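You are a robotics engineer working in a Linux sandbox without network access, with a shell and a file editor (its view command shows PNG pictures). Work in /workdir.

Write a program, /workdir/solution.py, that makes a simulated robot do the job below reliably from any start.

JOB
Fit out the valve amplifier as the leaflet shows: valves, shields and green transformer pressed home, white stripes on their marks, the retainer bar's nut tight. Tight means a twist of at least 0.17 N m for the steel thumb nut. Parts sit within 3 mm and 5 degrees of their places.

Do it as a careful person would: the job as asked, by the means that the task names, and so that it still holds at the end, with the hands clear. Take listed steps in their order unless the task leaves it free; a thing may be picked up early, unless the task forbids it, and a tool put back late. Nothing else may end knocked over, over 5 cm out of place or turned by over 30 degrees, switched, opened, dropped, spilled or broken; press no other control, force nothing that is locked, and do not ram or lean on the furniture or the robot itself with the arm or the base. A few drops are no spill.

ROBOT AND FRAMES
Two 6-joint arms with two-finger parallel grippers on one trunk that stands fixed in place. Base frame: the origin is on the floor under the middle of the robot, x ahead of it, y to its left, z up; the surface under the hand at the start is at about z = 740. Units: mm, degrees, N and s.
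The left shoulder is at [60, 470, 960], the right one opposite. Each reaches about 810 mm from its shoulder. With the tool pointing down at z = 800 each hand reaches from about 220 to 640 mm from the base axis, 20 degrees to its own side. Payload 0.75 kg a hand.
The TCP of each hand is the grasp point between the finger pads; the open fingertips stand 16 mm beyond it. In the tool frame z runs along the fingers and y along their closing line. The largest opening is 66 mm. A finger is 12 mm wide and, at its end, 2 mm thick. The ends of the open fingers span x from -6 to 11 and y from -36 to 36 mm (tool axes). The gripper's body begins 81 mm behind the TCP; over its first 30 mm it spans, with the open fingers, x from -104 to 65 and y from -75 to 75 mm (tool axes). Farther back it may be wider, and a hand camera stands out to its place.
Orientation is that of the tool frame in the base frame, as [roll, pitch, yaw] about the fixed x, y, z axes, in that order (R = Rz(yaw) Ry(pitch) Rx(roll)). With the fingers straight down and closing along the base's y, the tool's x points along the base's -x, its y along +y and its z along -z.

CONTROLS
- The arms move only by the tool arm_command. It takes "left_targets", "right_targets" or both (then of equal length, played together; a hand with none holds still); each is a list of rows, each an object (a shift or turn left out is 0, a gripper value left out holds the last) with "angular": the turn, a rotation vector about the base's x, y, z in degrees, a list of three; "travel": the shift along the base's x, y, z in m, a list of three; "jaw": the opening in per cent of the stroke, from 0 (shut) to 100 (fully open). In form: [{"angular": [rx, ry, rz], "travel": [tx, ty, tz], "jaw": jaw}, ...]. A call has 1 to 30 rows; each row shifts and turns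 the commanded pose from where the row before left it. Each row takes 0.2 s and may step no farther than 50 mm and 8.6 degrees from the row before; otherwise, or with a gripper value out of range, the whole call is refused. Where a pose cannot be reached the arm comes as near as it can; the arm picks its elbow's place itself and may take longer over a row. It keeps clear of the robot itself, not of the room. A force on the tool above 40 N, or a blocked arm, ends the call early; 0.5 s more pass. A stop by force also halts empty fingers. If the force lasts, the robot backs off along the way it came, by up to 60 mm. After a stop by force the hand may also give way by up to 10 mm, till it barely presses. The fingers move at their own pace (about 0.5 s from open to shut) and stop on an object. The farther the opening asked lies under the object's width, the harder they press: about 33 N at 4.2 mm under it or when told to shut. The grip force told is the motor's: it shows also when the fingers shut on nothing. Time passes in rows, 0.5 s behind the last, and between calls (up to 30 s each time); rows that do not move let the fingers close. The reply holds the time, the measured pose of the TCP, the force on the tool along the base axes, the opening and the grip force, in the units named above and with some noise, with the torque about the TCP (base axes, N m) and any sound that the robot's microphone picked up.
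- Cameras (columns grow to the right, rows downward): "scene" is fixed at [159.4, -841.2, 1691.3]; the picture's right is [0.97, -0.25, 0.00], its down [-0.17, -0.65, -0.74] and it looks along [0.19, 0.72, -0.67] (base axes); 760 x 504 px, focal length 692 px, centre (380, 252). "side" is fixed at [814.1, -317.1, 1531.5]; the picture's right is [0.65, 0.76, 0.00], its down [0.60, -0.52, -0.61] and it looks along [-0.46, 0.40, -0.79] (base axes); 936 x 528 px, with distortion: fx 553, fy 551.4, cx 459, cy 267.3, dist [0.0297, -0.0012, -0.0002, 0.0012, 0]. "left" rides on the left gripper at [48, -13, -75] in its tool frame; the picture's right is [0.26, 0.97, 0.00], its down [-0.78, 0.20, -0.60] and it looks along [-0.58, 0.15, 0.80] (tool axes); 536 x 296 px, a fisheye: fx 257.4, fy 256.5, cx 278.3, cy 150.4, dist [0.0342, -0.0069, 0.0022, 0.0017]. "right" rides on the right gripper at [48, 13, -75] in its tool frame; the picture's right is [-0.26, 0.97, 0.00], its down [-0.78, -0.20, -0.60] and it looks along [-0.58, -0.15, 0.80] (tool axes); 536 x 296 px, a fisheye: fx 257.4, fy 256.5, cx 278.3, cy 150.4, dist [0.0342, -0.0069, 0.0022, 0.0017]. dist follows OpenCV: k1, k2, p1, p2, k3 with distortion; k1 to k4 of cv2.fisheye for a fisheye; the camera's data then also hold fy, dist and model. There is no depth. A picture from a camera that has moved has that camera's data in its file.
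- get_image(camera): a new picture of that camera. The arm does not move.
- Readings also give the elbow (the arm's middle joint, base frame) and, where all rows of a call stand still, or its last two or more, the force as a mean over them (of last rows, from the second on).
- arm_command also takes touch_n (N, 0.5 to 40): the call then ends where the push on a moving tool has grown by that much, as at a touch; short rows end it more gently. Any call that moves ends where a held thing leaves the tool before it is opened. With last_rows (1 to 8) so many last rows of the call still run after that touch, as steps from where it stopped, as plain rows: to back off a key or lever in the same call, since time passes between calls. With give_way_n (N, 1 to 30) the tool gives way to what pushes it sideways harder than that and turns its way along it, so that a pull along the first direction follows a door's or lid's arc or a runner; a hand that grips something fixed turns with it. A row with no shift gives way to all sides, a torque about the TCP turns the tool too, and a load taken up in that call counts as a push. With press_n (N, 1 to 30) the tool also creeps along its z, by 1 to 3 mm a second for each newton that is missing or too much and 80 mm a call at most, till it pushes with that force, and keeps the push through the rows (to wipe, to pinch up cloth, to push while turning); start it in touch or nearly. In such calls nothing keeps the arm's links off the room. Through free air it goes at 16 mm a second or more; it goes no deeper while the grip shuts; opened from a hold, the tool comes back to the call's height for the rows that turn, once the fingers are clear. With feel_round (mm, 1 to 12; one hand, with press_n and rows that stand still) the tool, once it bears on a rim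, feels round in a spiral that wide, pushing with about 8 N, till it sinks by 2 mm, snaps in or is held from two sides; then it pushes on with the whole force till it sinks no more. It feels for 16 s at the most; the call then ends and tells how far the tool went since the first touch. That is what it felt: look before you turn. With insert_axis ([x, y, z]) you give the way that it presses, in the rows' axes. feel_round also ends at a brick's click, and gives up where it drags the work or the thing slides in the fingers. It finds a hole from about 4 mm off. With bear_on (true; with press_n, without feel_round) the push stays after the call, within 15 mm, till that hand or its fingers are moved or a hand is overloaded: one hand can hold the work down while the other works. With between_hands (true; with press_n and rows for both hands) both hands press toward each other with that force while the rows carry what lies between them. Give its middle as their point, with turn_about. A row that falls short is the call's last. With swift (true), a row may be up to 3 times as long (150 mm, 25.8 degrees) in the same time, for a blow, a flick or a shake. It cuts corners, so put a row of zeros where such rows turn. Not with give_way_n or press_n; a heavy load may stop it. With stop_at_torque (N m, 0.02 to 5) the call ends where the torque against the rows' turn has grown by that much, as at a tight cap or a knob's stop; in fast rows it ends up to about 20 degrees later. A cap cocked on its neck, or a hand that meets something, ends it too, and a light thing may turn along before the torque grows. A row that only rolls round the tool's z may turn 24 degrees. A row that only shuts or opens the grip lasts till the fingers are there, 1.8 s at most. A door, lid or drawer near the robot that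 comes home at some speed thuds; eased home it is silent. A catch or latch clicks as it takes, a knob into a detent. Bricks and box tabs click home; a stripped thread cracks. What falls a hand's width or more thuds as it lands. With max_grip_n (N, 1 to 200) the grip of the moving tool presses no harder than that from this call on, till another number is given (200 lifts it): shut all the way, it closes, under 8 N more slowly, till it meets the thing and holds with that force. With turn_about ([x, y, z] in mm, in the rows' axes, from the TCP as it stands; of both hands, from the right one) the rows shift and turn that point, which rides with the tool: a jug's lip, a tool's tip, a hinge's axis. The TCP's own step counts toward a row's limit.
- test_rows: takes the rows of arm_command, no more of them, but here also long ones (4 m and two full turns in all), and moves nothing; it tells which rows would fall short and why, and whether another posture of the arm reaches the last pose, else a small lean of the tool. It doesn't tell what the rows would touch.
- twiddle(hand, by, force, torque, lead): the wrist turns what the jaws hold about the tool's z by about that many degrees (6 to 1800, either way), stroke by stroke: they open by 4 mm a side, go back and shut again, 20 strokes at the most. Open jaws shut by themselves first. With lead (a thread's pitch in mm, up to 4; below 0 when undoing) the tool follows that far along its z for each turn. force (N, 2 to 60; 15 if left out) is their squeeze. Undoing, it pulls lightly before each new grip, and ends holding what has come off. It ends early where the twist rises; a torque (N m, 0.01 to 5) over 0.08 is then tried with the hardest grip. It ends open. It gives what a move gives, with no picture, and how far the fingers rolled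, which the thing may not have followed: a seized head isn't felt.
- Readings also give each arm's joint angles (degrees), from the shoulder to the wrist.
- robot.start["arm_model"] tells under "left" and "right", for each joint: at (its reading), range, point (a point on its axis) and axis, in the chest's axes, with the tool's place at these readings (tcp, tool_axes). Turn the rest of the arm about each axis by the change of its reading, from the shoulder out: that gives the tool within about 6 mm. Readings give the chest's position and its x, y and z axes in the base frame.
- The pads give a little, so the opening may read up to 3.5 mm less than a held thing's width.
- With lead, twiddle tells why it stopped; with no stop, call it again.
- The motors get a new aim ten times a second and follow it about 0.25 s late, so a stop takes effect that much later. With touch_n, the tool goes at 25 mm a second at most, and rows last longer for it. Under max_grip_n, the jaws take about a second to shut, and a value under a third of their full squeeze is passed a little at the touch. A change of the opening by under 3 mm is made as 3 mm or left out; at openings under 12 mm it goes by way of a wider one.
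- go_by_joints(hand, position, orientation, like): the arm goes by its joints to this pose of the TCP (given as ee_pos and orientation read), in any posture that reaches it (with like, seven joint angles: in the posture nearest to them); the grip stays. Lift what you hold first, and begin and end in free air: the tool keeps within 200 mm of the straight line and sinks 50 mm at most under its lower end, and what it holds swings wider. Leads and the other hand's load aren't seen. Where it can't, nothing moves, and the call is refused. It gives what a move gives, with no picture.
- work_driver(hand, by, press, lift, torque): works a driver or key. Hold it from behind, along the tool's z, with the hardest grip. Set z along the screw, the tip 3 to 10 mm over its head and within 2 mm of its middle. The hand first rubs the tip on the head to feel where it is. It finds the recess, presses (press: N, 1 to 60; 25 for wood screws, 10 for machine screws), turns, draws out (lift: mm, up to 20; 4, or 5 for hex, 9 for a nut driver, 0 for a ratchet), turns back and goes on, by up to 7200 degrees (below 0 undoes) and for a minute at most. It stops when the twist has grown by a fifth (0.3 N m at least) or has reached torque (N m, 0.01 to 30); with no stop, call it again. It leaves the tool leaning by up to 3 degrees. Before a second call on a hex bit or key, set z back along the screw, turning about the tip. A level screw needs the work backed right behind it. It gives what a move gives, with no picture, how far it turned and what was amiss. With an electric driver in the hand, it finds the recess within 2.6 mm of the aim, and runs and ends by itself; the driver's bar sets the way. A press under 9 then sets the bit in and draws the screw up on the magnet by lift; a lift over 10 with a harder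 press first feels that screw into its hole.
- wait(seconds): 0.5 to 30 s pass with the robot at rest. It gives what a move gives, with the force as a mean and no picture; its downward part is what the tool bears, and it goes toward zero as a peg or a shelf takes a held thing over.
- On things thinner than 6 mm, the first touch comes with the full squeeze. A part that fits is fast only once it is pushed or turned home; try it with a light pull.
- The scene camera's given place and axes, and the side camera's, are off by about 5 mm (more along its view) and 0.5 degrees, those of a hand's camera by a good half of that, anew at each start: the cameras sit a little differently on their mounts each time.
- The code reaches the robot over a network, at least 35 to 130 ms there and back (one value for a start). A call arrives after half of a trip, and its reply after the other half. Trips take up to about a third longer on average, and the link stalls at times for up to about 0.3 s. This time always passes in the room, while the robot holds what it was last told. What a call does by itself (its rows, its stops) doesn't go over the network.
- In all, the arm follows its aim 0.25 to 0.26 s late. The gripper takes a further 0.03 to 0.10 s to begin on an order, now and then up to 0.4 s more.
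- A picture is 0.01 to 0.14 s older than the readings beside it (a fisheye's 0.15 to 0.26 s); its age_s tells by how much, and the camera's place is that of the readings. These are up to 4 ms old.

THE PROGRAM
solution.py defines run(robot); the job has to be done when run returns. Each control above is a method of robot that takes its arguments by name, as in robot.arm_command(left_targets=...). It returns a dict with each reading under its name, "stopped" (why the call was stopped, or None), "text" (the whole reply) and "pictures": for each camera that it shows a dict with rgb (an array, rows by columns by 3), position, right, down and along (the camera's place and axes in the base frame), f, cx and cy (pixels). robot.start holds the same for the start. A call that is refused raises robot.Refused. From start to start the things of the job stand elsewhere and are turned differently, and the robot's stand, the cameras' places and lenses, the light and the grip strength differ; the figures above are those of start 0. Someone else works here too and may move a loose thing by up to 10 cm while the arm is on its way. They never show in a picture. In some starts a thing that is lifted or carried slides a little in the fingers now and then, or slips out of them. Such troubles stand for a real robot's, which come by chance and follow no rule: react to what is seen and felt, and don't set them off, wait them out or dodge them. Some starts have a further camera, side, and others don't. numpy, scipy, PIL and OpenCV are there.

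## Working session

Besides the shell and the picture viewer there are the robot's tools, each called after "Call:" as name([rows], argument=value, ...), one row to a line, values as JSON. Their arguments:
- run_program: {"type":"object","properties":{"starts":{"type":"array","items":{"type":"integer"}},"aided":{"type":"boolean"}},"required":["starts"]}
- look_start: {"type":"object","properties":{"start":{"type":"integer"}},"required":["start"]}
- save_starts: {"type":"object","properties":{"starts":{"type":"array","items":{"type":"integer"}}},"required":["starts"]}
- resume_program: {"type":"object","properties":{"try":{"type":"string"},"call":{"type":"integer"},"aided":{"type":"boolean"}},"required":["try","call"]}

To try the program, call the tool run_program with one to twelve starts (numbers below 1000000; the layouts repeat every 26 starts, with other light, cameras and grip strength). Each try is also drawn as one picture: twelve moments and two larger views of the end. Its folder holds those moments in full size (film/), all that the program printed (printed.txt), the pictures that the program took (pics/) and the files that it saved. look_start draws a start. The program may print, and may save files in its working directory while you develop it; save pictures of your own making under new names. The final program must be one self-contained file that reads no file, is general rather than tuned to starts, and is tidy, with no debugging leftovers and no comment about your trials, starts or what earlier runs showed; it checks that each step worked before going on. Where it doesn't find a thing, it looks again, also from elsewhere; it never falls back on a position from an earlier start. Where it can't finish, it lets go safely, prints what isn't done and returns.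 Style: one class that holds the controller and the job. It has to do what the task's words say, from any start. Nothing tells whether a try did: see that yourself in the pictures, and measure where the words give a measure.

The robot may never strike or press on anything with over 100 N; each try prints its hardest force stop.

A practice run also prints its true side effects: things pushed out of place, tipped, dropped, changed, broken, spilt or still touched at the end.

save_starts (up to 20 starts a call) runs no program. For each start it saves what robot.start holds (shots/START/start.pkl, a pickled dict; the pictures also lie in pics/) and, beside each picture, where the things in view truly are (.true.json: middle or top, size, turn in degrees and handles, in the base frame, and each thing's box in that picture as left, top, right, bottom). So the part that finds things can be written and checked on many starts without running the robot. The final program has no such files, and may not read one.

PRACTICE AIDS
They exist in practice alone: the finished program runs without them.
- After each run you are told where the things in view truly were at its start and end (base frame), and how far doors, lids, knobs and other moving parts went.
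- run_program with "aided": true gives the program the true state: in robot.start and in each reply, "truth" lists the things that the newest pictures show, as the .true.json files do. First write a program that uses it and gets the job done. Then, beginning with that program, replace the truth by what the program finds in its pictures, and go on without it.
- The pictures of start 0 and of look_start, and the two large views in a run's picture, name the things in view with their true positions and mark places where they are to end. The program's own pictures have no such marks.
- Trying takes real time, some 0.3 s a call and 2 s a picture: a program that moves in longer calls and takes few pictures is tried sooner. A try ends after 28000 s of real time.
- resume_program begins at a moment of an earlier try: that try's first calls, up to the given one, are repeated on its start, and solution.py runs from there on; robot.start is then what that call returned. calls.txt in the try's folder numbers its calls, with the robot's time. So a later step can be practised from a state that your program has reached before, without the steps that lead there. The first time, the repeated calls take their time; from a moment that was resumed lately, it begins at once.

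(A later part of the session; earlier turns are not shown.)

```bash
cd /workdir; cat src/00_head.py src/05_init.py src/10_arm.py
```

```text
"""Fits out the valve amplifier with two soft arms and their hand cameras.

Lengths are in mm, angles in degrees.  The arms are calibrated on the amplifier
itself, and all places are kept in that calibrated frame.
"""
import re
from types import SimpleNamespace as Record

import cv2
import numpy as np
from scipy import ndimage
from scipy.spatial.transform import Rotation

SIDES = ("left", "right")
UP = np.array([0.0, 0.0, 1.0])
TABLE = 740.0

# The arms: link lengths, joint ranges, friction band (half, degrees), stiffness (N m a degree),
# sag (degrees for each m of the hand's lever) and the middle of the pads in the tool frame.
UPPER_ARM, FOREARM, HAND, ELBOW_BEND = 305.94, 300.0, 200.0, 11.31
JOINT_LOW = np.array([-165.0, -95.0, 20.0, -160.0, 7.0, -163.0])
JOINT_HIGH = np.array([165.0, 69.3, 168.0, 160.0, 118.0, 163.0])
FRICTION = np.array([0.14, 1.07, 0.41, 0.17, 0.18, 0.17])
STIFFNESS = np.array([2.5, 2.6, 6.0, 0.6, 0.8, 0.5])
RUN_UP = np.array([0.6, 0.0, 0.0, 1.2, 1.2, 0.0])
FELT, SHOULDER_ZERO = np.array([False, True, True, False, False, False]), 0.3
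SAG = np.array([0.0, 2.06, 0.57, 3.0, 2.6, 0.0])
PAD = np.array([3.0, 0.0, 6.0])
STROKE = 66.0
# The front and the top of the beam that carries the arms.
BEAM_FRONT, BEAM_TOP = 184.0, 840.0

# Outline of a fingertip as its camera sees it, in tool axes, y from the pad.
FINGER_OUTLINE = np.array([[13.7, 14.45, -12.0], [7.7, 3.45, 16.0], [7.7, 0.0, 16.0], [-1.5, 0.0, 16.0], [-14.6, 3.6, -20.0]])
# Cross sections of a finger: z, x from and to, y from and to.
FINGER_SECTIONS = np.array([[16, -2, 10, 0, 2], [0, -8, 12, 1, 8], [-20, -17, 17, 3, 18], [-45, -27, 29, 5, 25], [-66, -20, 20, 6, 25]], float)
# The rest of the hand as boxes: x, y and z from and to.
HAND_BOXES = [(-20, 20, -76, 76, -95, -68), (-38, 20, -27, 27, -130, -95), (-112, -55, -30, 30, -130, -90), (-55, -38, -20, 20, -130, -105),
              (20, 62, -24, 24, -92, -70), (-30, 30, -30, 30, -215, -130)]

# The amplifier in its own frame: x along the rows of sockets, the marks point to -y.
DECK, DECK_HALF, RIM = 790.0, np.array([111.7, 74.5]), 802.0
SOCKETS = {"green": [(80.0, -41.0)], "large": [(74.0, 41.0), (0.0, 41.0)], "small": [(26.0, -41.0), (-26.0, -41.0), (-78.0, -41.0)]}
RINGS = {"green": (9.8, 17.5), "large": (9.8, 17.5), "small": (6.3, 11.7)}
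POST, POST_SHOULDER, POST_TOP = (37.0, 41.0), 884.0, 905.0
PITCH, NUT_RUN, TIGHT = 1.0, 6.0, 0.28
MAINS, MAINS_HALF, MAINS_TOP = (-77.0, 41.0), (31.0, 28.0), 850.0

# The parts: radius, height, where the pads may take them (along the heading, above the foot),
# how far along the fingers, and the height of the foot at home.
SHAPES = {
    "small": Record(radius=10.4, height=56.0, grips=[(0, 27), (0, 35), (0, 43)], depth=6.0, home=795.5),
    "large": Record(radius=16.5, height=95.0, grips=[(0, 44), (0, 59), (0, 74)], depth=6.0, home=791.5),
    "green": Record(radius=16.5, height=61.0, grips=[(0, 30), (0, 42), (0, 54)], depth=6.0, home=791.5),
    "shield": Record(radius=14.0, height=66.0, grips=[(0, 32), (0, 45), (0, 58)], depth=6.0, home=790.0),
    "bar": Record(radius=17.0, height=8.0, grips=[(-36, 5), (-45, 5), (36, 5)], depth=12.0, home=POST_SHOULDER),
    "nut": Record(radius=12.0, height=14.0, grips=[(0, 11.0)], depth=12.0, home=POST_SHOULDER + 8.0),
}
NAMES = {"small": "small valve", "large": "large valve", "green": "green transformer", "shield": "shield", "bar": "retainer bar", "nut": "thumb nut"}
COUNTS = {"green": 1, "large": 2, "small": 3, "shield": 3, "bar": 1, "nut": 1}
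STAGES = {"green": 0, "large": 0, "small": 0, "shield": 1, "bar": 2, "nut": 3}
BAR_HALF, BAY_HALF = 56.0, 215.0
FIELD_LOW, FIELD_STEP, FIELD_SIZE = np.array([200.0, -640.0, TABLE]), 6.0, (100, 210, 28)
LEANS, TURN_STEP, OPENING = np.arange(-145.0, 146.0, 5.0), 7.5, 11.0
TURNED = ("green", "large", "nut")


class Trouble(Exception):
    """A step did not work out; the message says which."""


def spin(axis, angle):
    """Rotation matrix about the x (0), y (1) or z (2) axis; angle may be an array."""
    angle = np.radians(angle)
    i, j = (axis + 1) % 3, (axis + 2) % 3
    matrix = np.zeros(np.shape(angle) + (3, 3))
    matrix[..., axis, axis] = 1.0
    matrix[..., i, i] = matrix[..., j, j] = np.cos(angle)
    matrix[..., j, i] = np.sin(angle)
    matrix[..., i, j] = -np.sin(angle)
    return matrix


def twist(vector):
    return cv2.Rodrigues(np.radians(np.asarray(vector, float)))[0]


def untwist(matrix):
    return Rotation.from_matrix(matrix).as_rotvec(degrees=True)


def attitude(heading, lean):
    """Tool axes with the fingers level with each other, pointing `lean` away from straight down."""
    return spin(2, heading) @ spin(1, -np.asarray(lean, float)) @ np.diag([-1.0, 1.0, -1.0])


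def wrap(angle):
    return (angle + 180.0) % 360.0 - 180.0


def unit(vectors):
    return vectors / (np.linalg.norm(vectors, axis=-1, keepdims=True) + 1e-12)


def bearing(vector):
    return np.degrees(np.arctan2(vector[..., 1], vector[..., 0]))


def compass(angle):
    angle = np.radians(angle)
    return np.stack([np.cos(angle), np.sin(angle), np.zeros_like(angle)], -1)


def rings(*circles, at=0.0):
    """Points on level circles, each given by its radius and height."""
    return np.vstack([radius * compass(np.arange(0.0, 360.0, 7.5)) + (at, 0.0, z) for radius, z in circles])


def slab(half_x, half_y, *heights):
    return np.array([(x, y, z) for x in (-half_x, half_x) for y in (-half_y, half_y) for z in heights])


# How the things look, as convex pieces: points, the layer that is higher inside, edge points, slack in mm.
LOOKS = {
    "small": [(rings((10.1, 43.5), (7.5, 49.5), (1.5, 53.0)), "-light", 20, 0.1), (rings((6.5, 17.0), (6.5, 43.0)), "-light", 24, 1.0)],
    "large": [(rings((16.5, 11.0), (16.5, 31.0)), "-light", 24, 0.1), (rings((9.5, 31.0), (9.5, 79.0)), "-light", 16, 2.0),
              (rings(*((15.5 * np.cos(a), 79.0 + 15.5 * np.sin(a)) for a in np.linspace(0.0, 1.5, 9))), "-light", 24, 0.1)],
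    "green": [(rings((16.5, 11.0), (16.5, 61.0)), "green", 48, 0.1)],
    "shield": [(rings((13.8, 0.0), (13.8, 64.5), (12.3, 66.0)), "any", 32, 0.2), (rings((12.3, 66.0)), "any", 16, 0.2), (rings((5.65, 66.0)), "-light", 24, 0.0)],
    "nut": [(rings((12.0, 4.0), (12.0, 14.0)), "any", 20, 0.3), (rings((11.7, 14.0)), "any", 16, 0.3), (rings((3.0, 14.0)), "-light", 16, 0.1)],
    "bar": [(slab(BAR_HALF, 17.0, 0.0, 8.0), "warm", 48, 0.1), (rings((13.0, 8.0), at=-37.0), "any", 12, 0.1),
            (rings((13.0, 8.0), at=37.0), "any", 12, 0.1), (rings((3.3, 8.0)), "-light", 8, 0.1)],
    "rack": [(slab(105.0, 55.0, 0.0, 22.0), "warm", 64, 0.5)],
}
# The stripes on the keyed parts: radii, heights, degrees to clear ground beside them, and how squarely they must be seen.
STRIPES = {"large": [(16.7, np.linspace(14.0, 28.0, 6), 13, 0.4), (16.0, np.linspace(48.0, 72.0, 6), 11, 0.9)],
           "green": [(16.7, np.linspace(20.0, 56.0, 6), 13, 0.4), (np.linspace(9.0, 14.0, 6), 61.0, 22, 0.35)]}
# What gives a thing away: the height of a spot on its axis, a layer, its least value there, and the step of the search.
TELLTALES = {"small": (33.0, "-light", 0.17, 2.5), "large": (22.0, "-light", 0.25, 3.0), "green": (40.0, "green", 0.25, 4.0),
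             "shield": (66.0, "-light", 0.3, 2.5), "nut": (14.0, "-light", 0.2, 1.5), "bar": (8.0, "warm", 0.4, 4.0), "rack": (22.0, "warm", 0.55, 8.0)}


class Fitter:
    """The controller and the job."""

    def __init__(self, robot):
        self.robot = robot
        self.arms = {side: self.make_arm(side) for side in SIDES}
        self.body, self.outlines = self.body_cloud(), {}
        self.amp, self.sightings = None, []
        self.middle, self.front, self.back = 0.0, 240.0, 700.0
        self.parts, self.fixtures, self.field = [], [], np.full(FIELD_SIZE, 99.0, np.float32)
        self.lost, self.rounds, self.pops, self.failures = [], 0, [], {}
        self.take_readings(robot.start)

    # ---------------------------------------------------------------- kinematics

    def make_arm(self, side):
        sign = -1.0 if side == "left" else 1.0
        return Record(side=side, sign=sign, shoulder=np.array([60.0, -470.0 * sign, 960.0]), error=np.zeros(15), mount=None, tips=[],
                      joints=None, aim=None, slid=np.zeros(6), gap=STROKE, holds=None, view=None, amp=None, grey=np.full(3, 140.0, np.float32))

    @staticmethod
    def forward(arm, joints):
        """Tool place and axes, and a point and the axis of each joint."""
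        axes, place, points, directions = np.eye(3), arm.shoulder, [], []
        links = ((0, 0, 0), (60.0, 0, 300.0), (0, 0, FOREARM), (0, 0, 0), (0, 0, 0), (0, 0, HAND))
        for angle, axis, link in zip(joints, (2, 1, 1, 2, 1, 2), links):
            sign = arm.sign if axis == 2 else 1.0
            points.append(place)
            directions.append(sign * axes[:, axis])
            axes = axes @ spin(axis, sign * angle)
            place = place + axes @ link
        return place, axes, np.array(points), np.array(directions)

    @staticmethod
    def inverse(arm, place, axes, near=None):
        """Joint angles for one tool pose or many, with the wrist turned as `near` has it, and the stretch."""
        wrist = place - axes[..., 2] * HAND - arm.shoulder
        stretch = np.linalg.norm(wrist, axis=-1)
        span = np.minimum(stretch, UPPER_ARM + FOREARM - 0.01)
        lift = np.degrees(np.arccos((UPPER_ARM ** 2 + span ** 2 - FOREARM ** 2) / (2 * UPPER_ARM * span)))
        bend = np.degrees(np.arccos((span ** 2 - UPPER_ARM ** 2 - FOREARM ** 2) / (2 * UPPER_ARM * FOREARM)))
        shoulder = np.degrees(np.arccos(wrist[..., 2] / stretch)) - lift - ELBOW_BEND
        elbow = bend + ELBOW_BEND
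        rest = np.swapaxes(spin(2, bearing(wrist)) @ spin(1, shoulder + elbow), -1, -2) @ axes
        roll = arm.sign * bearing(rest[..., 2])
        pitch = np.degrees(np.arccos(np.clip(rest[..., 2, 2], -1, 1)))
        turn = arm.sign * np.degrees(np.arctan2(rest[..., 2, 1], -rest[..., 2, 0]))
        flip = np.abs(wrap(roll - (0.0 if near is None else near[3]))) > (135.0 if near is None else 90.0)
        joints = [arm.sign * bearing(wrist), shoulder, elbow, wrap(roll + 180 * flip), np.where(flip, -pitch, pitch), wrap(turn + 180 * flip)]
        return np.stack(joints, -1), stretch

    def levers(self, arm, joints):
        """How far the weight of the hand bears on the shoulder, elbow and wrist, in m beyond the usual."""
        place, _, points, directions = self.forward(arm, joints)
        lever = -np.cross(directions, place - points)[:, 2] / 1000.0
        return lever[[1, 2, 4]] - (0.55, 0.35, 0.08)

    def offsets(self, arm, joints):
        """What the joints truly stand at, less what they read."""
        offsets = arm.error[:6].copy()
        offsets[[1, 2, 4]] += arm.error[6:9] * self.levers(arm, joints)
        return offsets

    def tool_pose(self, arm, joints=None):
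        joints = arm.joints if joints is None else joints
        return self.forward(arm, joints + self.offsets(arm, joints))[:2]

    def joints_for(self, arm, place, axes, near=None):
        joints = self.inverse(arm, place, axes, near)[0]
        return joints - self.offsets(arm, joints - arm.error[:6])

    # ---------------------------------------------------------------- motion

    def take_readings(self, reply):
        for arm in self.arms.values():
            read = np.delete(np.array(reply[arm.side + "_joint angles"], float), 2)
            axes = Rotation.from_euler("xyz", reply[arm.side + "_orientation"], degrees=True).as_matrix()
            fine = self.inverse(arm, np.array(reply[arm.side + "_ee_pos"], float), axes, read)[0]
            arm.joints = fine if np.abs(fine - read).max() < 2.0 else read
            arm.gap = reply[arm.side + "_gripper_width"]
            arm.aim = arm.joints if arm.aim is None else arm.aim
        self.reply = reply

    def commanded(self, arm, aim):
        """The pose to ask for, so that the joints aim at these angles in spite of their sag."""
        place, axes, points, directions = self.forward(arm, aim)
        sag = -SAG * np.cross(directions, place - 80.0 * axes[:, 2] - points)[:, 2] / 1000.0
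        sag[1] -= 1.78 * np.cross(directions[1], points[2] - points[1])[2] / 1000.0
        return self.forward(arm, aim - sag)[:2]

    def send(self, arm, aims, jaw=None, rest=0, **options):
        """Carries the motors' aim through these joint angles; tells why the arm stopped early, if so."""
        rows, aim = [], arm.aim
        before = self.commanded(arm, aim)
        for aim in aims:
            after = self.commanded(arm, aim)
            shift, turn = after[0] - before[0], untwist(after[1] @ before[1].T)
            parts = int(max(np.linalg.norm(shift) / 49.0, np.linalg.norm(turn) / 8.5)) + 1
            rows += [{"travel": (shift / parts / 1000.0).tolist(), "angular": (turn / parts).tolist()} for _ in range(parts)]
            before, arm.slid = after, np.zeros(6)
        rows += [{"travel": [0.0, 0.0, 0.0]} for _ in range(rest)]
        if jaw is not None:
            rows[0]["jaw"] = float(np.clip(100.0 * jaw / STROKE, 0.0, 100.0))
        for first in range(0, len(rows), 30):
            self.take_readings(self.robot.arm_command(**{arm.side + "_targets": rows[first:first + 30]}, **options))
            self.listen(arm)
            short = max(map(float, re.findall(r"short by ([\d.]+) mm", self.reply["text"])), default=0.0)
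            if self.reply["stopped"] or short > 4.0:
                arm.aim = arm.joints
                return self.reply["stopped"] or "out of reach"
        arm.aim = aim
        return None

    def listen(self, arm):
        """Keeps account by ear: a pop casts doubt on the fitted parts near the hand; a snap takes that back, or else tells that the held part is home."""
        for sound in re.findall("snap|pop", " ".join(re.findall("heard.*", self.reply["text"]))):
            if sound == "pop":
                place, axes = self.tool_pose(arm)
                hand = place + np.vstack([self.finger_cloud(arm.gap), self.body, *([arm.holds.cloud] if arm.holds else [])]) @ axes.T
                fitted = [part for part in self.parts if (part.home or part.others is not None) and STAGES[part.kind] < 2 and not self.cover_of(part)]
                near = self.by_distance(hand, fitted, 14.0)
                self.pops.append([(part, part.home, part.others) for part in near[:1]])
                self.suspect(near)
            elif self.pops:
                for part, home, others in self.pops.pop():
                    part.home, part.others = home, others
            elif arm.holds and arm.holds.seat:
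                arm.holds.home, arm.holds.others = arm.holds.seat, None

    def by_distance(self, points, parts, most):
        """The parts that come this close to some points, the nearest first."""
        gaps = [self.distance(points, [part.solid]).min() for part in parts]
        return [parts[index] for index in np.argsort(gaps) if gaps[index] < most]

    @staticmethod
    def suspect(parts):
        """Has the first of these parts pressed again; the others follow if it turns out to be still in."""
        if parts:
            parts[0].home, parts[0].others = None, parts[1:]

    def cover_of(self, part):
        """The shield that is fast over a small valve, if any."""
        shields = (other for other in self.parts if other.kind == "shield" and (other.home or other.others is not None))
        return next((shield for shield in shields if part.kind == "small" and shield.seat == part.seat), None)

    def follow(self, arm, path, **options):
        """Moves through these joint angles in free air, leading each joint by its friction."""
        self.feel_trail(arm)
        start = last = arm.joints
        lead = np.where((arm.slid != 0) & ~FELT, arm.slid, np.clip(arm.aim - start, -FRICTION, FRICTION))
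        arm.aim, aims = np.where(FELT, arm.aim, start + lead), []
        for joints in path:
            moves = np.abs(joints - last) > (0.02, 0.06, 0.06, 0.06, 0.06, 0.1)
            lead = np.where(moves, np.sign(joints - last) * FRICTION, lead)
            last = np.where(moves, joints, last)
            aims.append(last + lead)
        stopped = self.send(arm, aims, **options)
        if stopped:
            raise Trouble(f"the {arm.side} arm was stopped: {stopped}")
        arm.slid = lead * ((np.abs(arm.joints - start) > 0.3) & (np.sign(arm.joints - start) == np.sign(lead)))

    def straight(self, arm, place, axes, step=20.0, start=None):
        """Joint angles along a straight line of the tool."""
        joints = arm.joints if start is None else start
        here, now = self.tool_pose(arm, joints)
        turn = untwist(axes @ now.T)
        count = int(max(np.linalg.norm(place - here) / step, np.linalg.norm(turn) / 6.0)) + 1
        path = []
        for share in np.arange(1, count + 1) / count:
            joints = self.joints_for(arm, here + share * (place - here), twist(share * turn) @ now, joints)
            path.append(joints)
        return path

    def swing(self, arm, goal, start=None):
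        """Joint angles from here to a goal, all joints together, easing in and out."""
        start = arm.joints if start is None else start
        way = np.linalg.norm(self.forward(arm, goal)[0] - self.forward(arm, start)[0])
        count = int(max(way / 35.0, np.max(np.abs(goal - start) / (5, 5, 7, 10, 7, 9)))) + 2
        shares = np.arange(1, count + 1) / count
        return [start + (goal - start) * share for share in shares - 0.06 * np.sin(2 * np.pi * shares)]

    def move(self, arm, place, axes, step=20.0, **options):
        self.follow(arm, self.straight(arm, place, axes, step), **options)

    def spot(self, arm, point=PAD):
        """Where a point of the tool frame is now."""
        place, axes = self.tool_pose(arm)
        return place + axes @ point

    def slopes(self, arm, spot):
        """How far a spot that rides with the hand goes for a degree of each joint."""
        _, _, points, directions = self.forward(arm, arm.joints + self.offsets(arm, arm.joints))
        return np.radians(np.cross(directions, spot - points).T)

    def fine_change(self, arm, spot, shift):
        """Joint changes that shift a spot a little, with the sticky elbow held still."""
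        slopes = self.slopes(arm, spot) * (1, 1, 0, 1, 1, 0)
        return np.linalg.solve(slopes.T @ slopes + np.diag([0.05, 0.05, 1, 0.2, 0.05, 1]), slopes.T @ shift)

    def settle(self, arm, point, goal, within=1.2, height=1.8):
        """Brings a point of the tool frame to rest near a goal in free air."""
        for attempt in range(5):
            place, axes = self.tool_pose(arm)
            miss = goal - place - axes @ point
            if np.hypot(*miss[:2]) < within + 0.2 * attempt and abs(miss[2]) < height + 0.2 * attempt:
                return
            if np.linalg.norm(miss) > 5.0:
                self.move(arm, place + miss, axes, 8.0, rest=2)
            else:
                self.follow(arm, [arm.joints + self.fine_change(arm, goal, miss * (0.8, 0.8, abs(miss[2]) > 0.7 * height))], rest=1)

    def aim_over(self, arm, point, goal):
        """Brings a point to where the shoulder alone leads it down to a goal; as the joints stick, each try takes a run-up."""
        aim = np.where(RUN_UP > 0, arm.joints + FRICTION, arm.aim)
        for attempt in range(9):
            here = self.spot(arm, point)
            slopes = self.slopes(arm, here)
            level = np.eye(3) - np.outer(slopes[:, 1], UP) / slopes[2, 1]
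            miss, slopes = level @ (goal - here), level @ slopes * (RUN_UP > 0)
            if np.linalg.norm(miss) < 0.6 + 0.07 * attempt:
                return
            change = np.linalg.solve(slopes.T @ slopes + np.diag([0.5, 1, 1, 0.2, 0.1, 1]), slopes.T @ miss)
            aim = aim + change * (0.5 if attempt else 0.8)
            self.send(arm, [aim - RUN_UP * share for share in (1.0, 0.5, 0.0)], rest=1)

    def set_jaw(self, arm, gap, rest=3):
        self.send(arm, [], jaw=gap, rest=rest)

    # ---------------------------------------------------------------- touch

    def strain(self, arm, spot, force):
        """How far the joints give when the arm pushes down on a spot with this force."""
        return np.degrees(self.slopes(arm, spot)).T @ (-UP * force) / 1000.0 / STIFFNESS

    def bearing_on(self, arm, spot, joints, force):
        """The aim at which the arm, held at these angles, pushes down on a spot with this force."""
        return joints + self.strain(arm, spot, force) + FRICTION * (0, 1, 0, 0, 0, 0)

    def relax(self, arm, push=0.0):
        """Takes the strain off the arm, but for this share of the shoulder's friction, downward."""
        self.feel_trail(arm)
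        aim = arm.joints + push * FRICTION * np.eye(6)[1]
        if np.abs(aim - arm.aim).max() > 0.1:
            self.send(arm, [aim], rest=1)

    def lower(self, arm, point, goal, axes):
        """Lets a point of the hand down to just over a goal in stages; tells whether nothing held it up."""
        while self.spot(arm, point)[2] > goal[2] + 5.0:
            stage = np.append(goal[:2], max(self.spot(arm, point)[2] - 15.0, goal[2] + 2.5))
            self.move(arm, stage - axes @ point, axes, 6.0, rest=2)
            if self.spot(arm, point)[2] > stage[2] + 5.0 and self.touch_down(arm, point, stage + 3.0 * UP) > 2.0:
                self.relax(arm)
                return False
        return True

    def feel_trail(self, arm):
        """Blends what their torques tell of the shoulder's and the elbow's aim into what is believed of it."""
        place, axes, points, directions = self.forward(arm, arm.joints)
        force = np.array(self.reply.get(arm.side + "_mean force") or self.reply[arm.side + "_force"], float)
        torques = self.reply[arm.side + "_torque"] + np.cross(place - HAND * axes[:, 2] - points, force) / 1000.0
        news = arm.joints - np.sum(torques * directions, axis=1) / STIFFNESS - arm.aim
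        bend = news[2] - 0.7 * np.clip(news[2], -0.4, 0.4)
        lift = news[1] + SHOULDER_ZERO + 0.5 * bend
        arm.aim = arm.aim + (0.0, 0.45 * np.clip(lift, -0.5, 0.5) + lift - np.clip(lift, -0.9, 0.9) - 0.5 * bend, bend, 0.0, 0.0, 0.0)

    def touch_down(self, arm, point, goal, steer=True):
        """Lets a point of the hand sink toward a goal with a light push at most; gives the height that is left."""
        step, sinking = 5.0, 2.0
        for _ in range(12):
            here = self.spot(arm, point)
            if here[2] < goal[2] + 0.5:
                break
            self.feel_trail(arm)
            change = np.eye(6)[1] * (step - sinking * steer) / -self.slopes(arm, here)[2, 1]
            change += steer * self.fine_change(arm, here, np.append(np.clip(goal - here, -1.5, 1.5)[:2], -sinking))
            self.send(arm, [np.where(np.abs(change) > 0.02, arm.joints + change + np.sign(change) * FRICTION, arm.aim)], rest=2)
            sunk = here[2] - self.spot(arm, point)[2]
            if sunk < 0.8 and step > 5.0:
                break
            step, sinking = (5.0, min(0.7 * sunk, 4.0)) if sunk > 0.8 else (9.0, 0.5)
        return self.spot(arm, point)[2] - goal[2]

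    def seek(self, arm, point, goal, widest):
        """Slides a lightly pressed point round a goal in a widening spiral; tells whether it dropped."""
        here = self.spot(arm, point)
        base, bias = arm.joints + self.fine_change(arm, here, (goal - here) * (1, 1, 0) - 2.0 * UP), np.zeros(3)
        for first in range(1, int(10 * widest) - 8, 4):
            steps = np.arange(first, first + 4.0)
            spots = (0.8 + 0.1 * steps)[:, None] * compass(30.0 * steps)
            changes = [self.fine_change(arm, here, spot + bias) for spot in spots]
            self.send(arm, [self.bearing_on(arm, here, base + change + 0.8 * np.sign(change) * FRICTION * (1, 0, 0, 1, 1, 0), 2.0) for change in changes])
            if self.spot(arm, point)[2] < here[2] - 2.0:
                return True
            bias = np.clip(bias + 0.4 * (goal + spots[-1] - self.spot(arm, point)) * (1, 1, 0), -3.0, 3.0)
        return False

    def land(self, arm, point, mouth, depth, widest=3.5):
        """Sets a point of the held part down at a mouth and feels for it; gives how far the point has sunk in."""
        self.aim_over(arm, point, mouth)
        self.touch_down(arm, point, mouth - 3.5 * UP, False)
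        if self.spot(arm, point)[2] < mouth[2] - 3.0 or self.seek(arm, point, mouth, widest):
            self.touch_down(arm, point, np.append(self.spot(arm, point)[:2], mouth[2] - depth))
        return mouth[2] - self.spot(arm, point)[2]

    def press(self, arm, home):
        """Pushes the held part straight down ever harder, till it is heard to be home or no more is allowed."""
        base, part = arm.joints, arm.holds
        for force in (6.0, 10.0, 13.0, 16.0, 19.0, 22.0, 25.0, 28.0):
            miss = self.spot(arm, part.inside[0]) - home
            if part.home or miss[2] < -7.0 or np.hypot(*miss[:2]) > 7.0 or self.send(arm, [self.bearing_on(arm, home, base, force)], rest=2):
                break
```

```bash
cd /workdir; cat src/20_see.py src/30_amp.py
```

```text
    # ---------------------------------------------------------------- pictures

    def look(self, arm):
        return self.make_view(arm, self.robot.get_image(camera=arm.side)["pictures"][arm.side])

    def make_view(self, arm, picture):
        left, _, right = np.linalg.svd(np.array([picture[key] for key in ("right", "down", "along")], float).T)
        place, axes = self.forward(arm, arm.joints)[:2]
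        view = Record(arm=arm, joints=arm.joints.copy(), gap=arm.gap, rgb=picture["rgb"], layers={},
                      mount=((np.array(picture["position"], float) - place) @ axes, axes.T @ left @ right),
                      focal=np.array([picture["f"], picture.get("fy", picture["f"])]),
                      centre=np.array([picture["cx"], picture["cy"]]) - 0.5, lens=np.array(picture["dist"], float))
        arm.mount, arm.view = arm.mount or view.mount, view
        self.place_view(view)
        return view

    @staticmethod
    def mounted(arm, mount=None):
        """Place and axes of a hand's camera in its tool frame."""
        place, axes = mount or arm.mount
        return place + axes @ arm.error[9:12], axes @ twist(arm.error[12:15])

    def place_view(self, view):
        view.tool = self.tool_pose(view.arm, view.joints)
        place, axes = self.mounted(view.arm, view.mount)
        view.place, view.axes = view.tool[0] + view.tool[1] @ place, view.tool[1] @ axes

    @staticmethod
    def project(view, points, pose=None):
        place, axes = pose or (view.place, view.axes)
        seen = ((points - place).reshape(-1, 3) @ axes).reshape(np.broadcast_shapes(np.shape(points), np.shape(place)))
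        off_axis = np.hypot(seen[..., 0], seen[..., 1]) + 1e-9
        angle = np.arctan2(off_axis, seen[..., 2])
        square, k = np.minimum(angle * angle, 2.0), view.lens
        bent = angle * (1 + square * (k[0] + square * (k[1] + square * (k[2] + square * k[3]))))
        return seen[..., :2] * (bent / off_axis)[..., None] * view.focal + view.centre

    @staticmethod
    def rays(view, pixels):
        flat = (np.asarray(pixels, float) - view.centre) / view.focal
        angle = bent = np.linalg.norm(flat, axis=-1) + 1e-12
        for _ in range(6):
            square, k = angle * angle, view.lens
            angle = bent / (1 + square * (k[0] + square * (k[1] + square * (k[2] + square * k[3]))))
        return np.concatenate([flat * (np.sin(angle) / bent)[..., None], np.cos(angle)[..., None]], -1) @ view.axes.T

    def on_level(self, view, pixels, height):
        rays = self.rays(view, pixels)
        return view.place + rays * ((height - view.place[2]) / np.minimum(rays[..., 2:], -0.05))

    @staticmethod
    def sample(image, pixels):
        """Reads a picture between its pixels; outside of it all is zero."""
        flat = np.clip(pixels, -9.0, 9999.0).astype(np.float32).reshape(-1, 2)
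        padded = np.concatenate([flat, np.zeros((-len(flat) % 512 or 512, 2), np.float32)]).reshape(-1, 512, 2)
        values = cv2.remap(image, padded, None, cv2.INTER_LINEAR).reshape((-1,) + image.shape[2:])
        return values[:len(flat)].reshape(pixels.shape[:-1] + image.shape[2:])

    @staticmethod
    def finger_points(gap, sections=FINGER_SECTIONS):
        """Corners of both fingers' cross sections in the tool frame."""
        one = np.array([[x, gap / 2 + y, z] for z, x0, x1, y0, y1 in sections for x in (x0, x1) for y in (y0, y1)])
        return one, one * (1, -1, 1)

    def open_area(self, view):
        """One where the picture shows the room, zero on the fingers and outside of the lens."""
        mask = np.ones(view.rgb.shape[:2], np.uint8)
        for finger in self.finger_points(view.gap):
            corners = self.project(view, finger, self.mounted(view.arm, view.mount))
            for first in range(0, len(corners) - 4, 4):
                cv2.fillConvexPoly(mask, cv2.convexHull(np.rint(corners[first:first + 8]).astype(np.int32)), 0)
        rows, columns = np.indices(mask.shape)
        mask[np.hypot(columns - view.centre[0], rows - view.centre[1]) > 1.04 * view.focal[0]] = 0
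        return cv2.erode(mask, np.ones((5, 5), np.uint8), borderValue=0).astype(np.float32)

    def layer(self, view, name):
        """A picture's colour measures, with the table's grey taken as white of brightness one."""
        if name not in view.layers:
            if name == "open":
                value = self.open_area(view)
            elif name == "grey":
                value = self.table_colour(view)
            else:
                colour = cv2.GaussianBlur(view.rgb / self.layer(view, "grey"), (0, 0), 0.6)
                red, green, blue = cv2.split(colour)
                total = red + green + blue + 0.15
                value = {"light": lambda: total / 3.15,
                         "any": lambda: np.sqrt(colour + 0.05),
                         "vivid": lambda: 3.0 * np.ptp(colour, axis=2) / total + np.maximum(0.6 - total / 3.15, 0.0),
                         "white": lambda: np.minimum(np.minimum(red, green), blue),
                         "red": lambda: 3.0 * (red - green - 1.5 * np.maximum(green - blue, 0.0)) / total,
                         "green": lambda: 3.0 * (green - red - np.maximum(blue - 0.8 * green, 0.0)) / total,
                         "warm": lambda: 3.0 * (red - blue) / total}[name]()
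            view.layers[name] = value
        return view.layers[name]

    def table_colour(self, view):
        """The commonest greyish colour among the pixels that look at the bench."""
        rows, columns = np.mgrid[0:view.rgb.shape[0]:4, 0:view.rgb.shape[1]:4]
        spots = self.on_level(view, np.stack([columns, rows], -1), TABLE)
        colours = cv2.blur(view.rgb.astype(np.float32), (3, 3))[::4, ::4]
        usable = (self.layer(view, "open")[::4, ::4] > 0) & (np.ptp(colours, axis=2) < 0.36 * colours.max(2)) & (colours.max(2) > 50)
        bench = usable & (spots[..., 0] > 245) & (spots[..., 0] < 650) & (np.abs(spots[..., 1] - self.middle) < 215)
        if bench.sum() < 300:
            return view.arm.grey
        colours = colours[bench]
        logs = np.log(colours)
        tint = np.column_stack([logs[:, 1] / 0.2, (logs[:, 0] - logs[:, 2]) / 0.05, (logs[:, 0] - logs[:, 1]) / 0.04])
        seeds = tint[::len(tint) // 60]
        alike = np.linalg.norm(tint - seeds[:, None], axis=2) < 1.2
        view.arm.grey = np.median(colours[alike[alike.sum(1).argmax()]], axis=0)
        return view.arm.grey

    def find_edges(self, image, pixels, normals, reach, least):
        """Along each normal, where the picture falls most steeply; and whether it does so clearly."""
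        steps = np.arange(-reach - 1.0, reach + 1.01, 0.5)
        profile = self.sample(image, pixels[:, None] + steps[:, None] * normals[:, None])
        fall = profile[:, :-2] - profile[:, 2:]
        fall = fall if image.ndim == 2 else np.linalg.norm(fall, axis=2)
        steps = steps[1:-1]
        best = np.clip(np.argmax(fall * np.exp(-0.4 * (steps / reach) ** 2), axis=1), 1, len(steps) - 2)
        before, peak, after = (fall[np.arange(len(best)), best + shift] for shift in (-1, 0, 1))
        fine = np.clip(0.5 * (before - after) / np.minimum(before - 2 * peak + after, -1e-6), -1, 1)
        return pixels + normals * (steps[best] + 0.5 * fine)[:, None], (peak > least) & (peak >= 0.93 * np.maximum(before, after))

    def trace(self, view, points, outward, name, least, reach, pose=None, masked=True):
        """Finds the edges that belong to outline points, on which a layer falls in the outward direction."""
        along, across = outward
        pixels = self.project(view, points, pose)
        tangents = unit(self.project(view, points + 0.1 * along, pose) - pixels)
        normals = tangents[:, ::-1] * (1, -1)
        normals *= np.sign(np.sum(normals * (self.project(view, points + 0.1 * across, pose) - pixels), axis=1))[:, None]
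        image = self.layer(view, name.lstrip("-"))
        found, clear = self.find_edges(-image if name[0] == "-" else image, pixels, normals, reach, least)
        usable = self.layer(view, "open") if masked else np.ones(image.shape[:2], np.float32)
        shown = self.sample(usable, pixels) > 0.99
        return found, normals, clear & shown & (self.sample(usable, found + normals) > 0.99), shown

    def edge_misses(self, tracks, place, axes):
        """By how many pixels the outline points of a thing at this pose miss the edges found for them."""
        return np.concatenate([np.sum((self.project(view, place + points @ axes.T) - found) * normals, axis=1) for view, points, found, normals in tracks])

    @staticmethod
    def adjust(misfit, start, mean, spread, noise, rounds=3):
        """Robust least squares with a prior; gives the values, the data's information and the misfits."""
        values = np.array(start, float)
        for _ in range(rounds):
            misses = misfit(values)
            slopes = np.column_stack([(misfit(values + step) - misses) / 0.01 for step in 0.01 * np.eye(len(values))])
            change = np.zeros(len(values))
            for _ in range(4):
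                weights = 1.0 / (noise ** 2 + (misses + slopes @ change) ** 2 / 2.0)
                information = slopes.T @ (slopes * weights[:, None])
                change = np.linalg.solve(information + np.diag(spread ** -2.0), (mean - values) / spread ** 2 - slopes.T @ (weights * misses))
            values = values + change
        return values, information, misfit(values)

    # ---------------------------------------------------------------- the amplifier and the calibration

    def on_amp(self, x, y, z, amp=None):
        place, axes = amp or self.amp
        return place + axes @ (x, y, z - DECK)

    def amp_solids(self, amp=None):
        """Rows of x, y, yaw, half length, half width, corner radius and top."""
        yaw = bearing((amp or self.amp)[1][:, 0])
        shapes = [((0, 1), *DECK_HALF, 0, DECK), (MAINS, *MAINS_HALF, 0, MAINS_TOP), (POST, 0, 0, 5.0, POST_SHOULDER), (POST, 0, 0, 3.0, POST_TOP)]
        shapes += [(spot, 0, 0, RINGS[kind][1], RIM) for kind, spots in SOCKETS.items() for spot in spots]
        return np.array([[*self.on_amp(*spot, DECK, amp)[:2], yaw, *rest] for spot, *rest in shapes])

    @staticmethod
    def distance(points, solids):
        """From each point to the nearest of the solids, which all stand on the bench."""
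        xs, ys, zs = np.moveaxis(points, -1, 0).astype(np.float32, order="C")
        nearest = np.full(xs.shape, 99.0, np.float32)
        for x, y, yaw, half_x, half_y, radius, top in np.array(solids).tolist():
            dx, dy, above = xs - x, ys - y, zs - top
            if half_x or half_y:
                cos, sin = compass(yaw)[:2].tolist()
                dx, dy = np.abs(dx * cos + dy * sin) - half_x, np.abs(dy * cos - dx * sin) - half_y
                aside = np.sqrt(np.maximum(dx, 0) ** 2 + np.maximum(dy, 0) ** 2) + np.minimum(np.maximum(dx, dy), 0) - radius
            else:
                aside = np.sqrt(dx * dx + dy * dy) - radius
            outside = np.sqrt(np.maximum(aside, 0) ** 2 + np.maximum(above, 0) ** 2)
            nearest = np.minimum(nearest, outside + np.minimum(np.maximum(aside, above), 0))
        return nearest

    @staticmethod
    def in_sight(eye, points, solids, margin=0.5):
        """Whether the line from each point to the eye clears the solids."""
        way = unit(eye - points)
        start, clear = points + 7.0 * way, np.ones(len(points), bool)
        for x, y, yaw, half_x, half_y, radius, top in solids:
            length = (top + margin - start[:, 2]) / np.maximum(way[:, 2], 0.05)
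            origin, ahead = (start - (x, y, 0.0)) @ spin(2, yaw)[:, :2], way @ spin(2, yaw)[:, :2] + 1e-9
            if half_x or half_y:
                half = (np.array([half_x, half_y]) + radius + margin) * np.sign(ahead)
                enter, leave = (-half - origin) / ahead, (half - origin) / ahead
                clear &= np.maximum(np.maximum(*enter.T), 0.0) > np.minimum(np.minimum(*leave.T), length)
            else:
                nearest = np.clip(-np.sum(origin * ahead, axis=1) / np.sum(ahead * ahead, axis=1), 0.0, length)
                clear &= (length < 0.0) | (np.hypot(*(origin + nearest[:, None] * ahead).T) > radius + margin)
        return clear

    @staticmethod
    def segment(start, end, count, across):
        start, end = np.array(start, float), np.array(end, float)
        points = start + np.linspace(0.12, 0.88, count)[:, None] * (end - start)
        return points, np.tile(unit(end - start), (count, 1)), np.tile(np.array(across, float), (count, 1))

    @staticmethod
    def circle(centre, radius, count, outward=1.0):
        angles = np.arange(count) * 360.0 / count
        return np.array(centre, float) + radius * compass(angles), compass(angles + 90.0), outward * compass(angles)

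    def amp_outline(self, eye):
        """Edges of the bare amplifier about the middle of its deck: points, along, outward, layer, least fall."""
        edges = []
        for kind, spots in SOCKETS.items():
            for x, y in spots:
                inner, outer = RINGS[kind]
                edges.append((*self.circle((x, y, RIM - DECK), outer, 20), "white", 0.1))
                edges.append((*self.circle((x, y, RIM - DECK), inner, 14, -1.0), "white", 0.1))
                for side in (-1, 1) if kind != "small" else ():
                    edges.append((*self.segment((x + 2.5 * side, y - 25, 0.2), (x + 2.5 * side, y - 35, 0.2), 4, (side, 0, 0)), "white", 0.1))
        for out in ((1, 0, 0), (-1, 0, 0), (0, 1, 0), (0, -1, 0)):
            middle, half = np.append(DECK_HALF, 0) * out + (0, 1, -1.8), np.append(DECK_HALF, 0) * (1 - np.abs(out))
            facing = (eye - middle) @ out
            if facing < 0:
                edges.append((*self.segment(middle - 1.2 * half, middle + 1.2 * half, int(half.sum() / 3), out), "red", 0.08))
            elif facing > 25:
                middle = middle - 1.7 * np.array(out) - 2.1 * UP
                edges.append((*self.segment(middle - 1.2 * half, middle + 1.2 * half, int(half.sum() / 3), out), "light", 0.02))
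        return edges

    def landmarks(self, view, amp):
        """The edges of the amplifier and of its fitted parts that nothing hides from a camera."""
        place, axes = amp
        eye, groups, visible = (view.place - place) @ axes, [], []
        groups.append((None, self.amp_outline(eye)))
        for part in self.parts:
            if part.home and part.kind in ("green", "large", "shield"):
                foot = np.append(part.home, SHAPES[part.kind].home - DECK)
                groups.append((part, [(points[exposed] + foot, along[exposed], across[exposed], name, 0.05) for (points, along, across, exposed), (_, name, _, slack)
                                      in zip(self.outline(part.kind, eye - foot), LOOKS[part.kind]) if slack < 0.5]))
        for owner, edges in groups:
            others = [part.solid for part in self.parts if part is not view.arm.holds and not (owner and part.home == owner.home)]
            solids = np.vstack([self.amp_solids(amp)[1:], *others])
            for points, along, across, name, least in edges:
                free = self.in_sight(view.place, place + points @ axes.T, solids, 1.0)
                visible += [(points[free], along[free], across[free], name, least)] * int(free.any())
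        return visible

    def sight_amp(self, views, amp, spread, reaches):
        """Fits the amplifier's pose to some pictures, starting from a guess."""
        def posed(values):
            return amp[0] + values[:3], twist(values[3:]) @ amp[1]

        values, outlines = np.zeros(6), [self.landmarks(view, amp) for view in views]
        for reach in reaches:
            place, axes = posed(values)
            tracks, expected = [], 0
            for view, edges in zip(views, outlines):
                traces = [self.trace(view, place + points @ axes.T, (along @ axes.T, across @ axes.T), name, least, reach)
                          for points, along, across, name, least in edges]
                found, normals, clear, shown = (np.concatenate(column) for column in zip(*traces))
                tracks.append((view, np.vstack([edge[0] for edge in edges])[clear], found[clear], normals[clear]))
                expected += np.sum(shown)
            values, information, misses = self.adjust(lambda values: self.edge_misses(tracks, *posed(values)),
                                                      values, np.zeros(6), np.repeat(spread, 3), 0.25 * reach, 2)
        count = np.sum(np.abs(misses) < 1.0)
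        return Record(view=views[0], amp=posed(values), information=information, share=count / max(expected, 20), count=count)

    def level_map(self, view, name, height, xs, ys):
        """A layer as it would lie on a level, rows along x and columns along y, and where it is seen."""
        pixels = self.project(view, self.grid(xs, ys, height))
        return self.sample(self.layer(view, name), pixels), self.sample(self.layer(view, "open"), pixels)

    def search_amp(self, views, yaws=range(0, 360, 4)):
        """The best match of the amplifier's plan anywhere on the bench."""
        xs, ys, near = np.arange(200.0, 800.0, 3.0), np.arange(-450.0, 450.0, 3.0), np.arange(-150.0, 151.0, 3.0)
        maps = np.zeros((len(xs), len(ys), 3), np.float32)
        for view in views:
            for index, (name, height, level, gain) in enumerate((("red", DECK, 0.3, 5.0), ("white", RIM, 1.1, 4.0), ("light", DECK + 20, 0.45, 6.0))):
                values, seen = self.level_map(view, name, height, xs, ys)
                maps[..., index] += np.clip((values - level) * gain, -1, 1) * seen
        best = (-np.inf, None)
        for yaw in yaws:
            local = np.stack(np.meshgrid(near, near, indexing="ij"), -1) @ spin(2, yaw)[:2, :2]
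            beyond = np.max(np.abs(local) - DECK_HALF, axis=-1)
            mains = np.max(np.abs(local - MAINS) - MAINS_HALF, axis=-1) < 0
            plan = np.zeros(local.shape[:2] + (3,), np.float32)
            plan[..., 0] = (beyond < 0) * ~mains - 1.5 * ((beyond > 0) & (beyond < 15))
            plan[..., 2] = -1.0 * mains
            for kind, spots in SOCKETS.items():
                for spot in spots:
                    off = np.linalg.norm(local - spot, axis=-1) - RINGS[kind][1]
                    plan[off < 0, 0] = -1.0
                    plan[(off < 0) & (off > -6), 1] = 2.0
            _, score, _, (column, row) = cv2.minMaxLoc(cv2.matchTemplate(maps, plan, cv2.TM_CCORR))
            if score > best[0]:
                best = (score, (np.array([xs[row] + 150.0, ys[column] + 150.0, DECK]), spin(2, yaw)))
        return best[1]

    def sight_fingers(self, view):
        """Information on how the camera sits on the hand, from the outline of the open fingertips."""
        edges = []
        for side in (1, -1):
            corners = (FINGER_OUTLINE + (0, view.gap / 2, 0)) * (1, side, 1)
            edges += [self.segment(corners[0], corners[1], 10, (1, 0, 0)), self.segment(corners[2], corners[3], 6, (0, -side, 1)),
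                      self.segment(corners[3], corners[4], 10, (-1, -side, 0))]
        points, along, across = (np.vstack(column) for column in zip(*edges))
        place, axes = view.mount

        def posed(values):
            return place + axes @ values[:3], axes @ twist(values[3:])

        shifts = np.stack(np.meshgrid(np.arange(-7.0, 8), np.arange(-7.0, 8), np.arange(-12.0, 13, 2)), -1).reshape(-1, 3)
        normals = unit(self.project(view, points + across, view.mount) - self.project(view, points, view.mount))
        pixels = self.project(view, points - (shifts @ axes.T)[:, None], view.mount)
        light = np.log(self.layer(view, "light") + 0.1)
        contrast = np.clip(self.sample(light, pixels + 2 * normals) - self.sample(light, pixels - 2 * normals), -0.5, 0.8)
        values = np.append(shifts[contrast.sum(1).argmax()], np.zeros(3))
        for reach in (4, 2):
            found, normals, clear, _ = self.trace(view, points, (along, across), "-light", 0.05, reach, posed(values), False)
            values, information, misses = self.adjust(lambda values: np.sum((self.project(view, points, posed(values)) - found) * normals, axis=1) * clear,
                                                      values, np.zeros(6), np.array([2, 2, 4, 0.25, 0.25, 0.25]), 0.3)
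        if np.sum(clear & (np.abs(misses) < 0.6)) >= 32:
            view.arm.tips.append((values, information))
            view.arm.error[9:] = values if len(view.arm.tips) == 1 else view.arm.error[9:]
            view.layers.pop("open")
            self.place_view(view)

    @staticmethod
    def whitener(information, floor):
        """Matrix that turns a misfit into standard deviations, for data that also have this floor of noise."""
        return np.linalg.inv(np.linalg.cholesky(np.linalg.inv(information + 1e-6 * np.eye(6)) + np.diag(np.square(floor))))

    def add_sighting(self, sighting):
        view = sighting.view
        sighting.relative = ((sighting.amp[0] - view.place) @ view.axes, view.axes.T @ sighting.amp[1])
        sighting.weight = self.whitener(sighting.information, np.repeat([0.5, 0.12], 3))
        self.sightings.append(sighting)

    def calibrate(self):
        """Solves for the errors of both arms and the amplifier's pose from all sightings."""
        arms = list(self.arms.values())
        tips = [(arm, values, self.whitener(information, np.repeat([0.3, 0.1], 3))) for arm in arms for values, information in arm.tips]

        def misfit(values):
            arms[0].error, arms[1].error = values[:15].copy(), values[15:30].copy()
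            self.amp = (np.append(values[30:32], DECK), spin(2, values[32]))
            misses = [weight @ (arm.error[9:] - seen) for arm, seen, weight in tips]
            for sighting in self.sightings:
                view = sighting.view
                self.place_view(view)
                place, axes = view.place + view.axes @ sighting.relative[0], view.axes @ sighting.relative[1]
                misses.append(sighting.weight @ np.append(place - self.amp[0], np.degrees(cv2.Rodrigues(axes @ self.amp[1].T)[0])))
            return np.concatenate(misses)

        start = np.concatenate([arms[0].error, arms[1].error, self.amp[0][:2], [bearing(self.amp[1][:, 0])]])
        spread = np.concatenate([[0.8, 0.8, 0.8, 3, 3, 3, 1.5, 1.5, 1.5, 2, 2, 4, 0.25, 0.25, 0.25]] * 2 + [[100, 100, 30]])
        return self.adjust(misfit, start, np.append(np.zeros(30), start[30:]), spread, 1.0, 2)[2]
```

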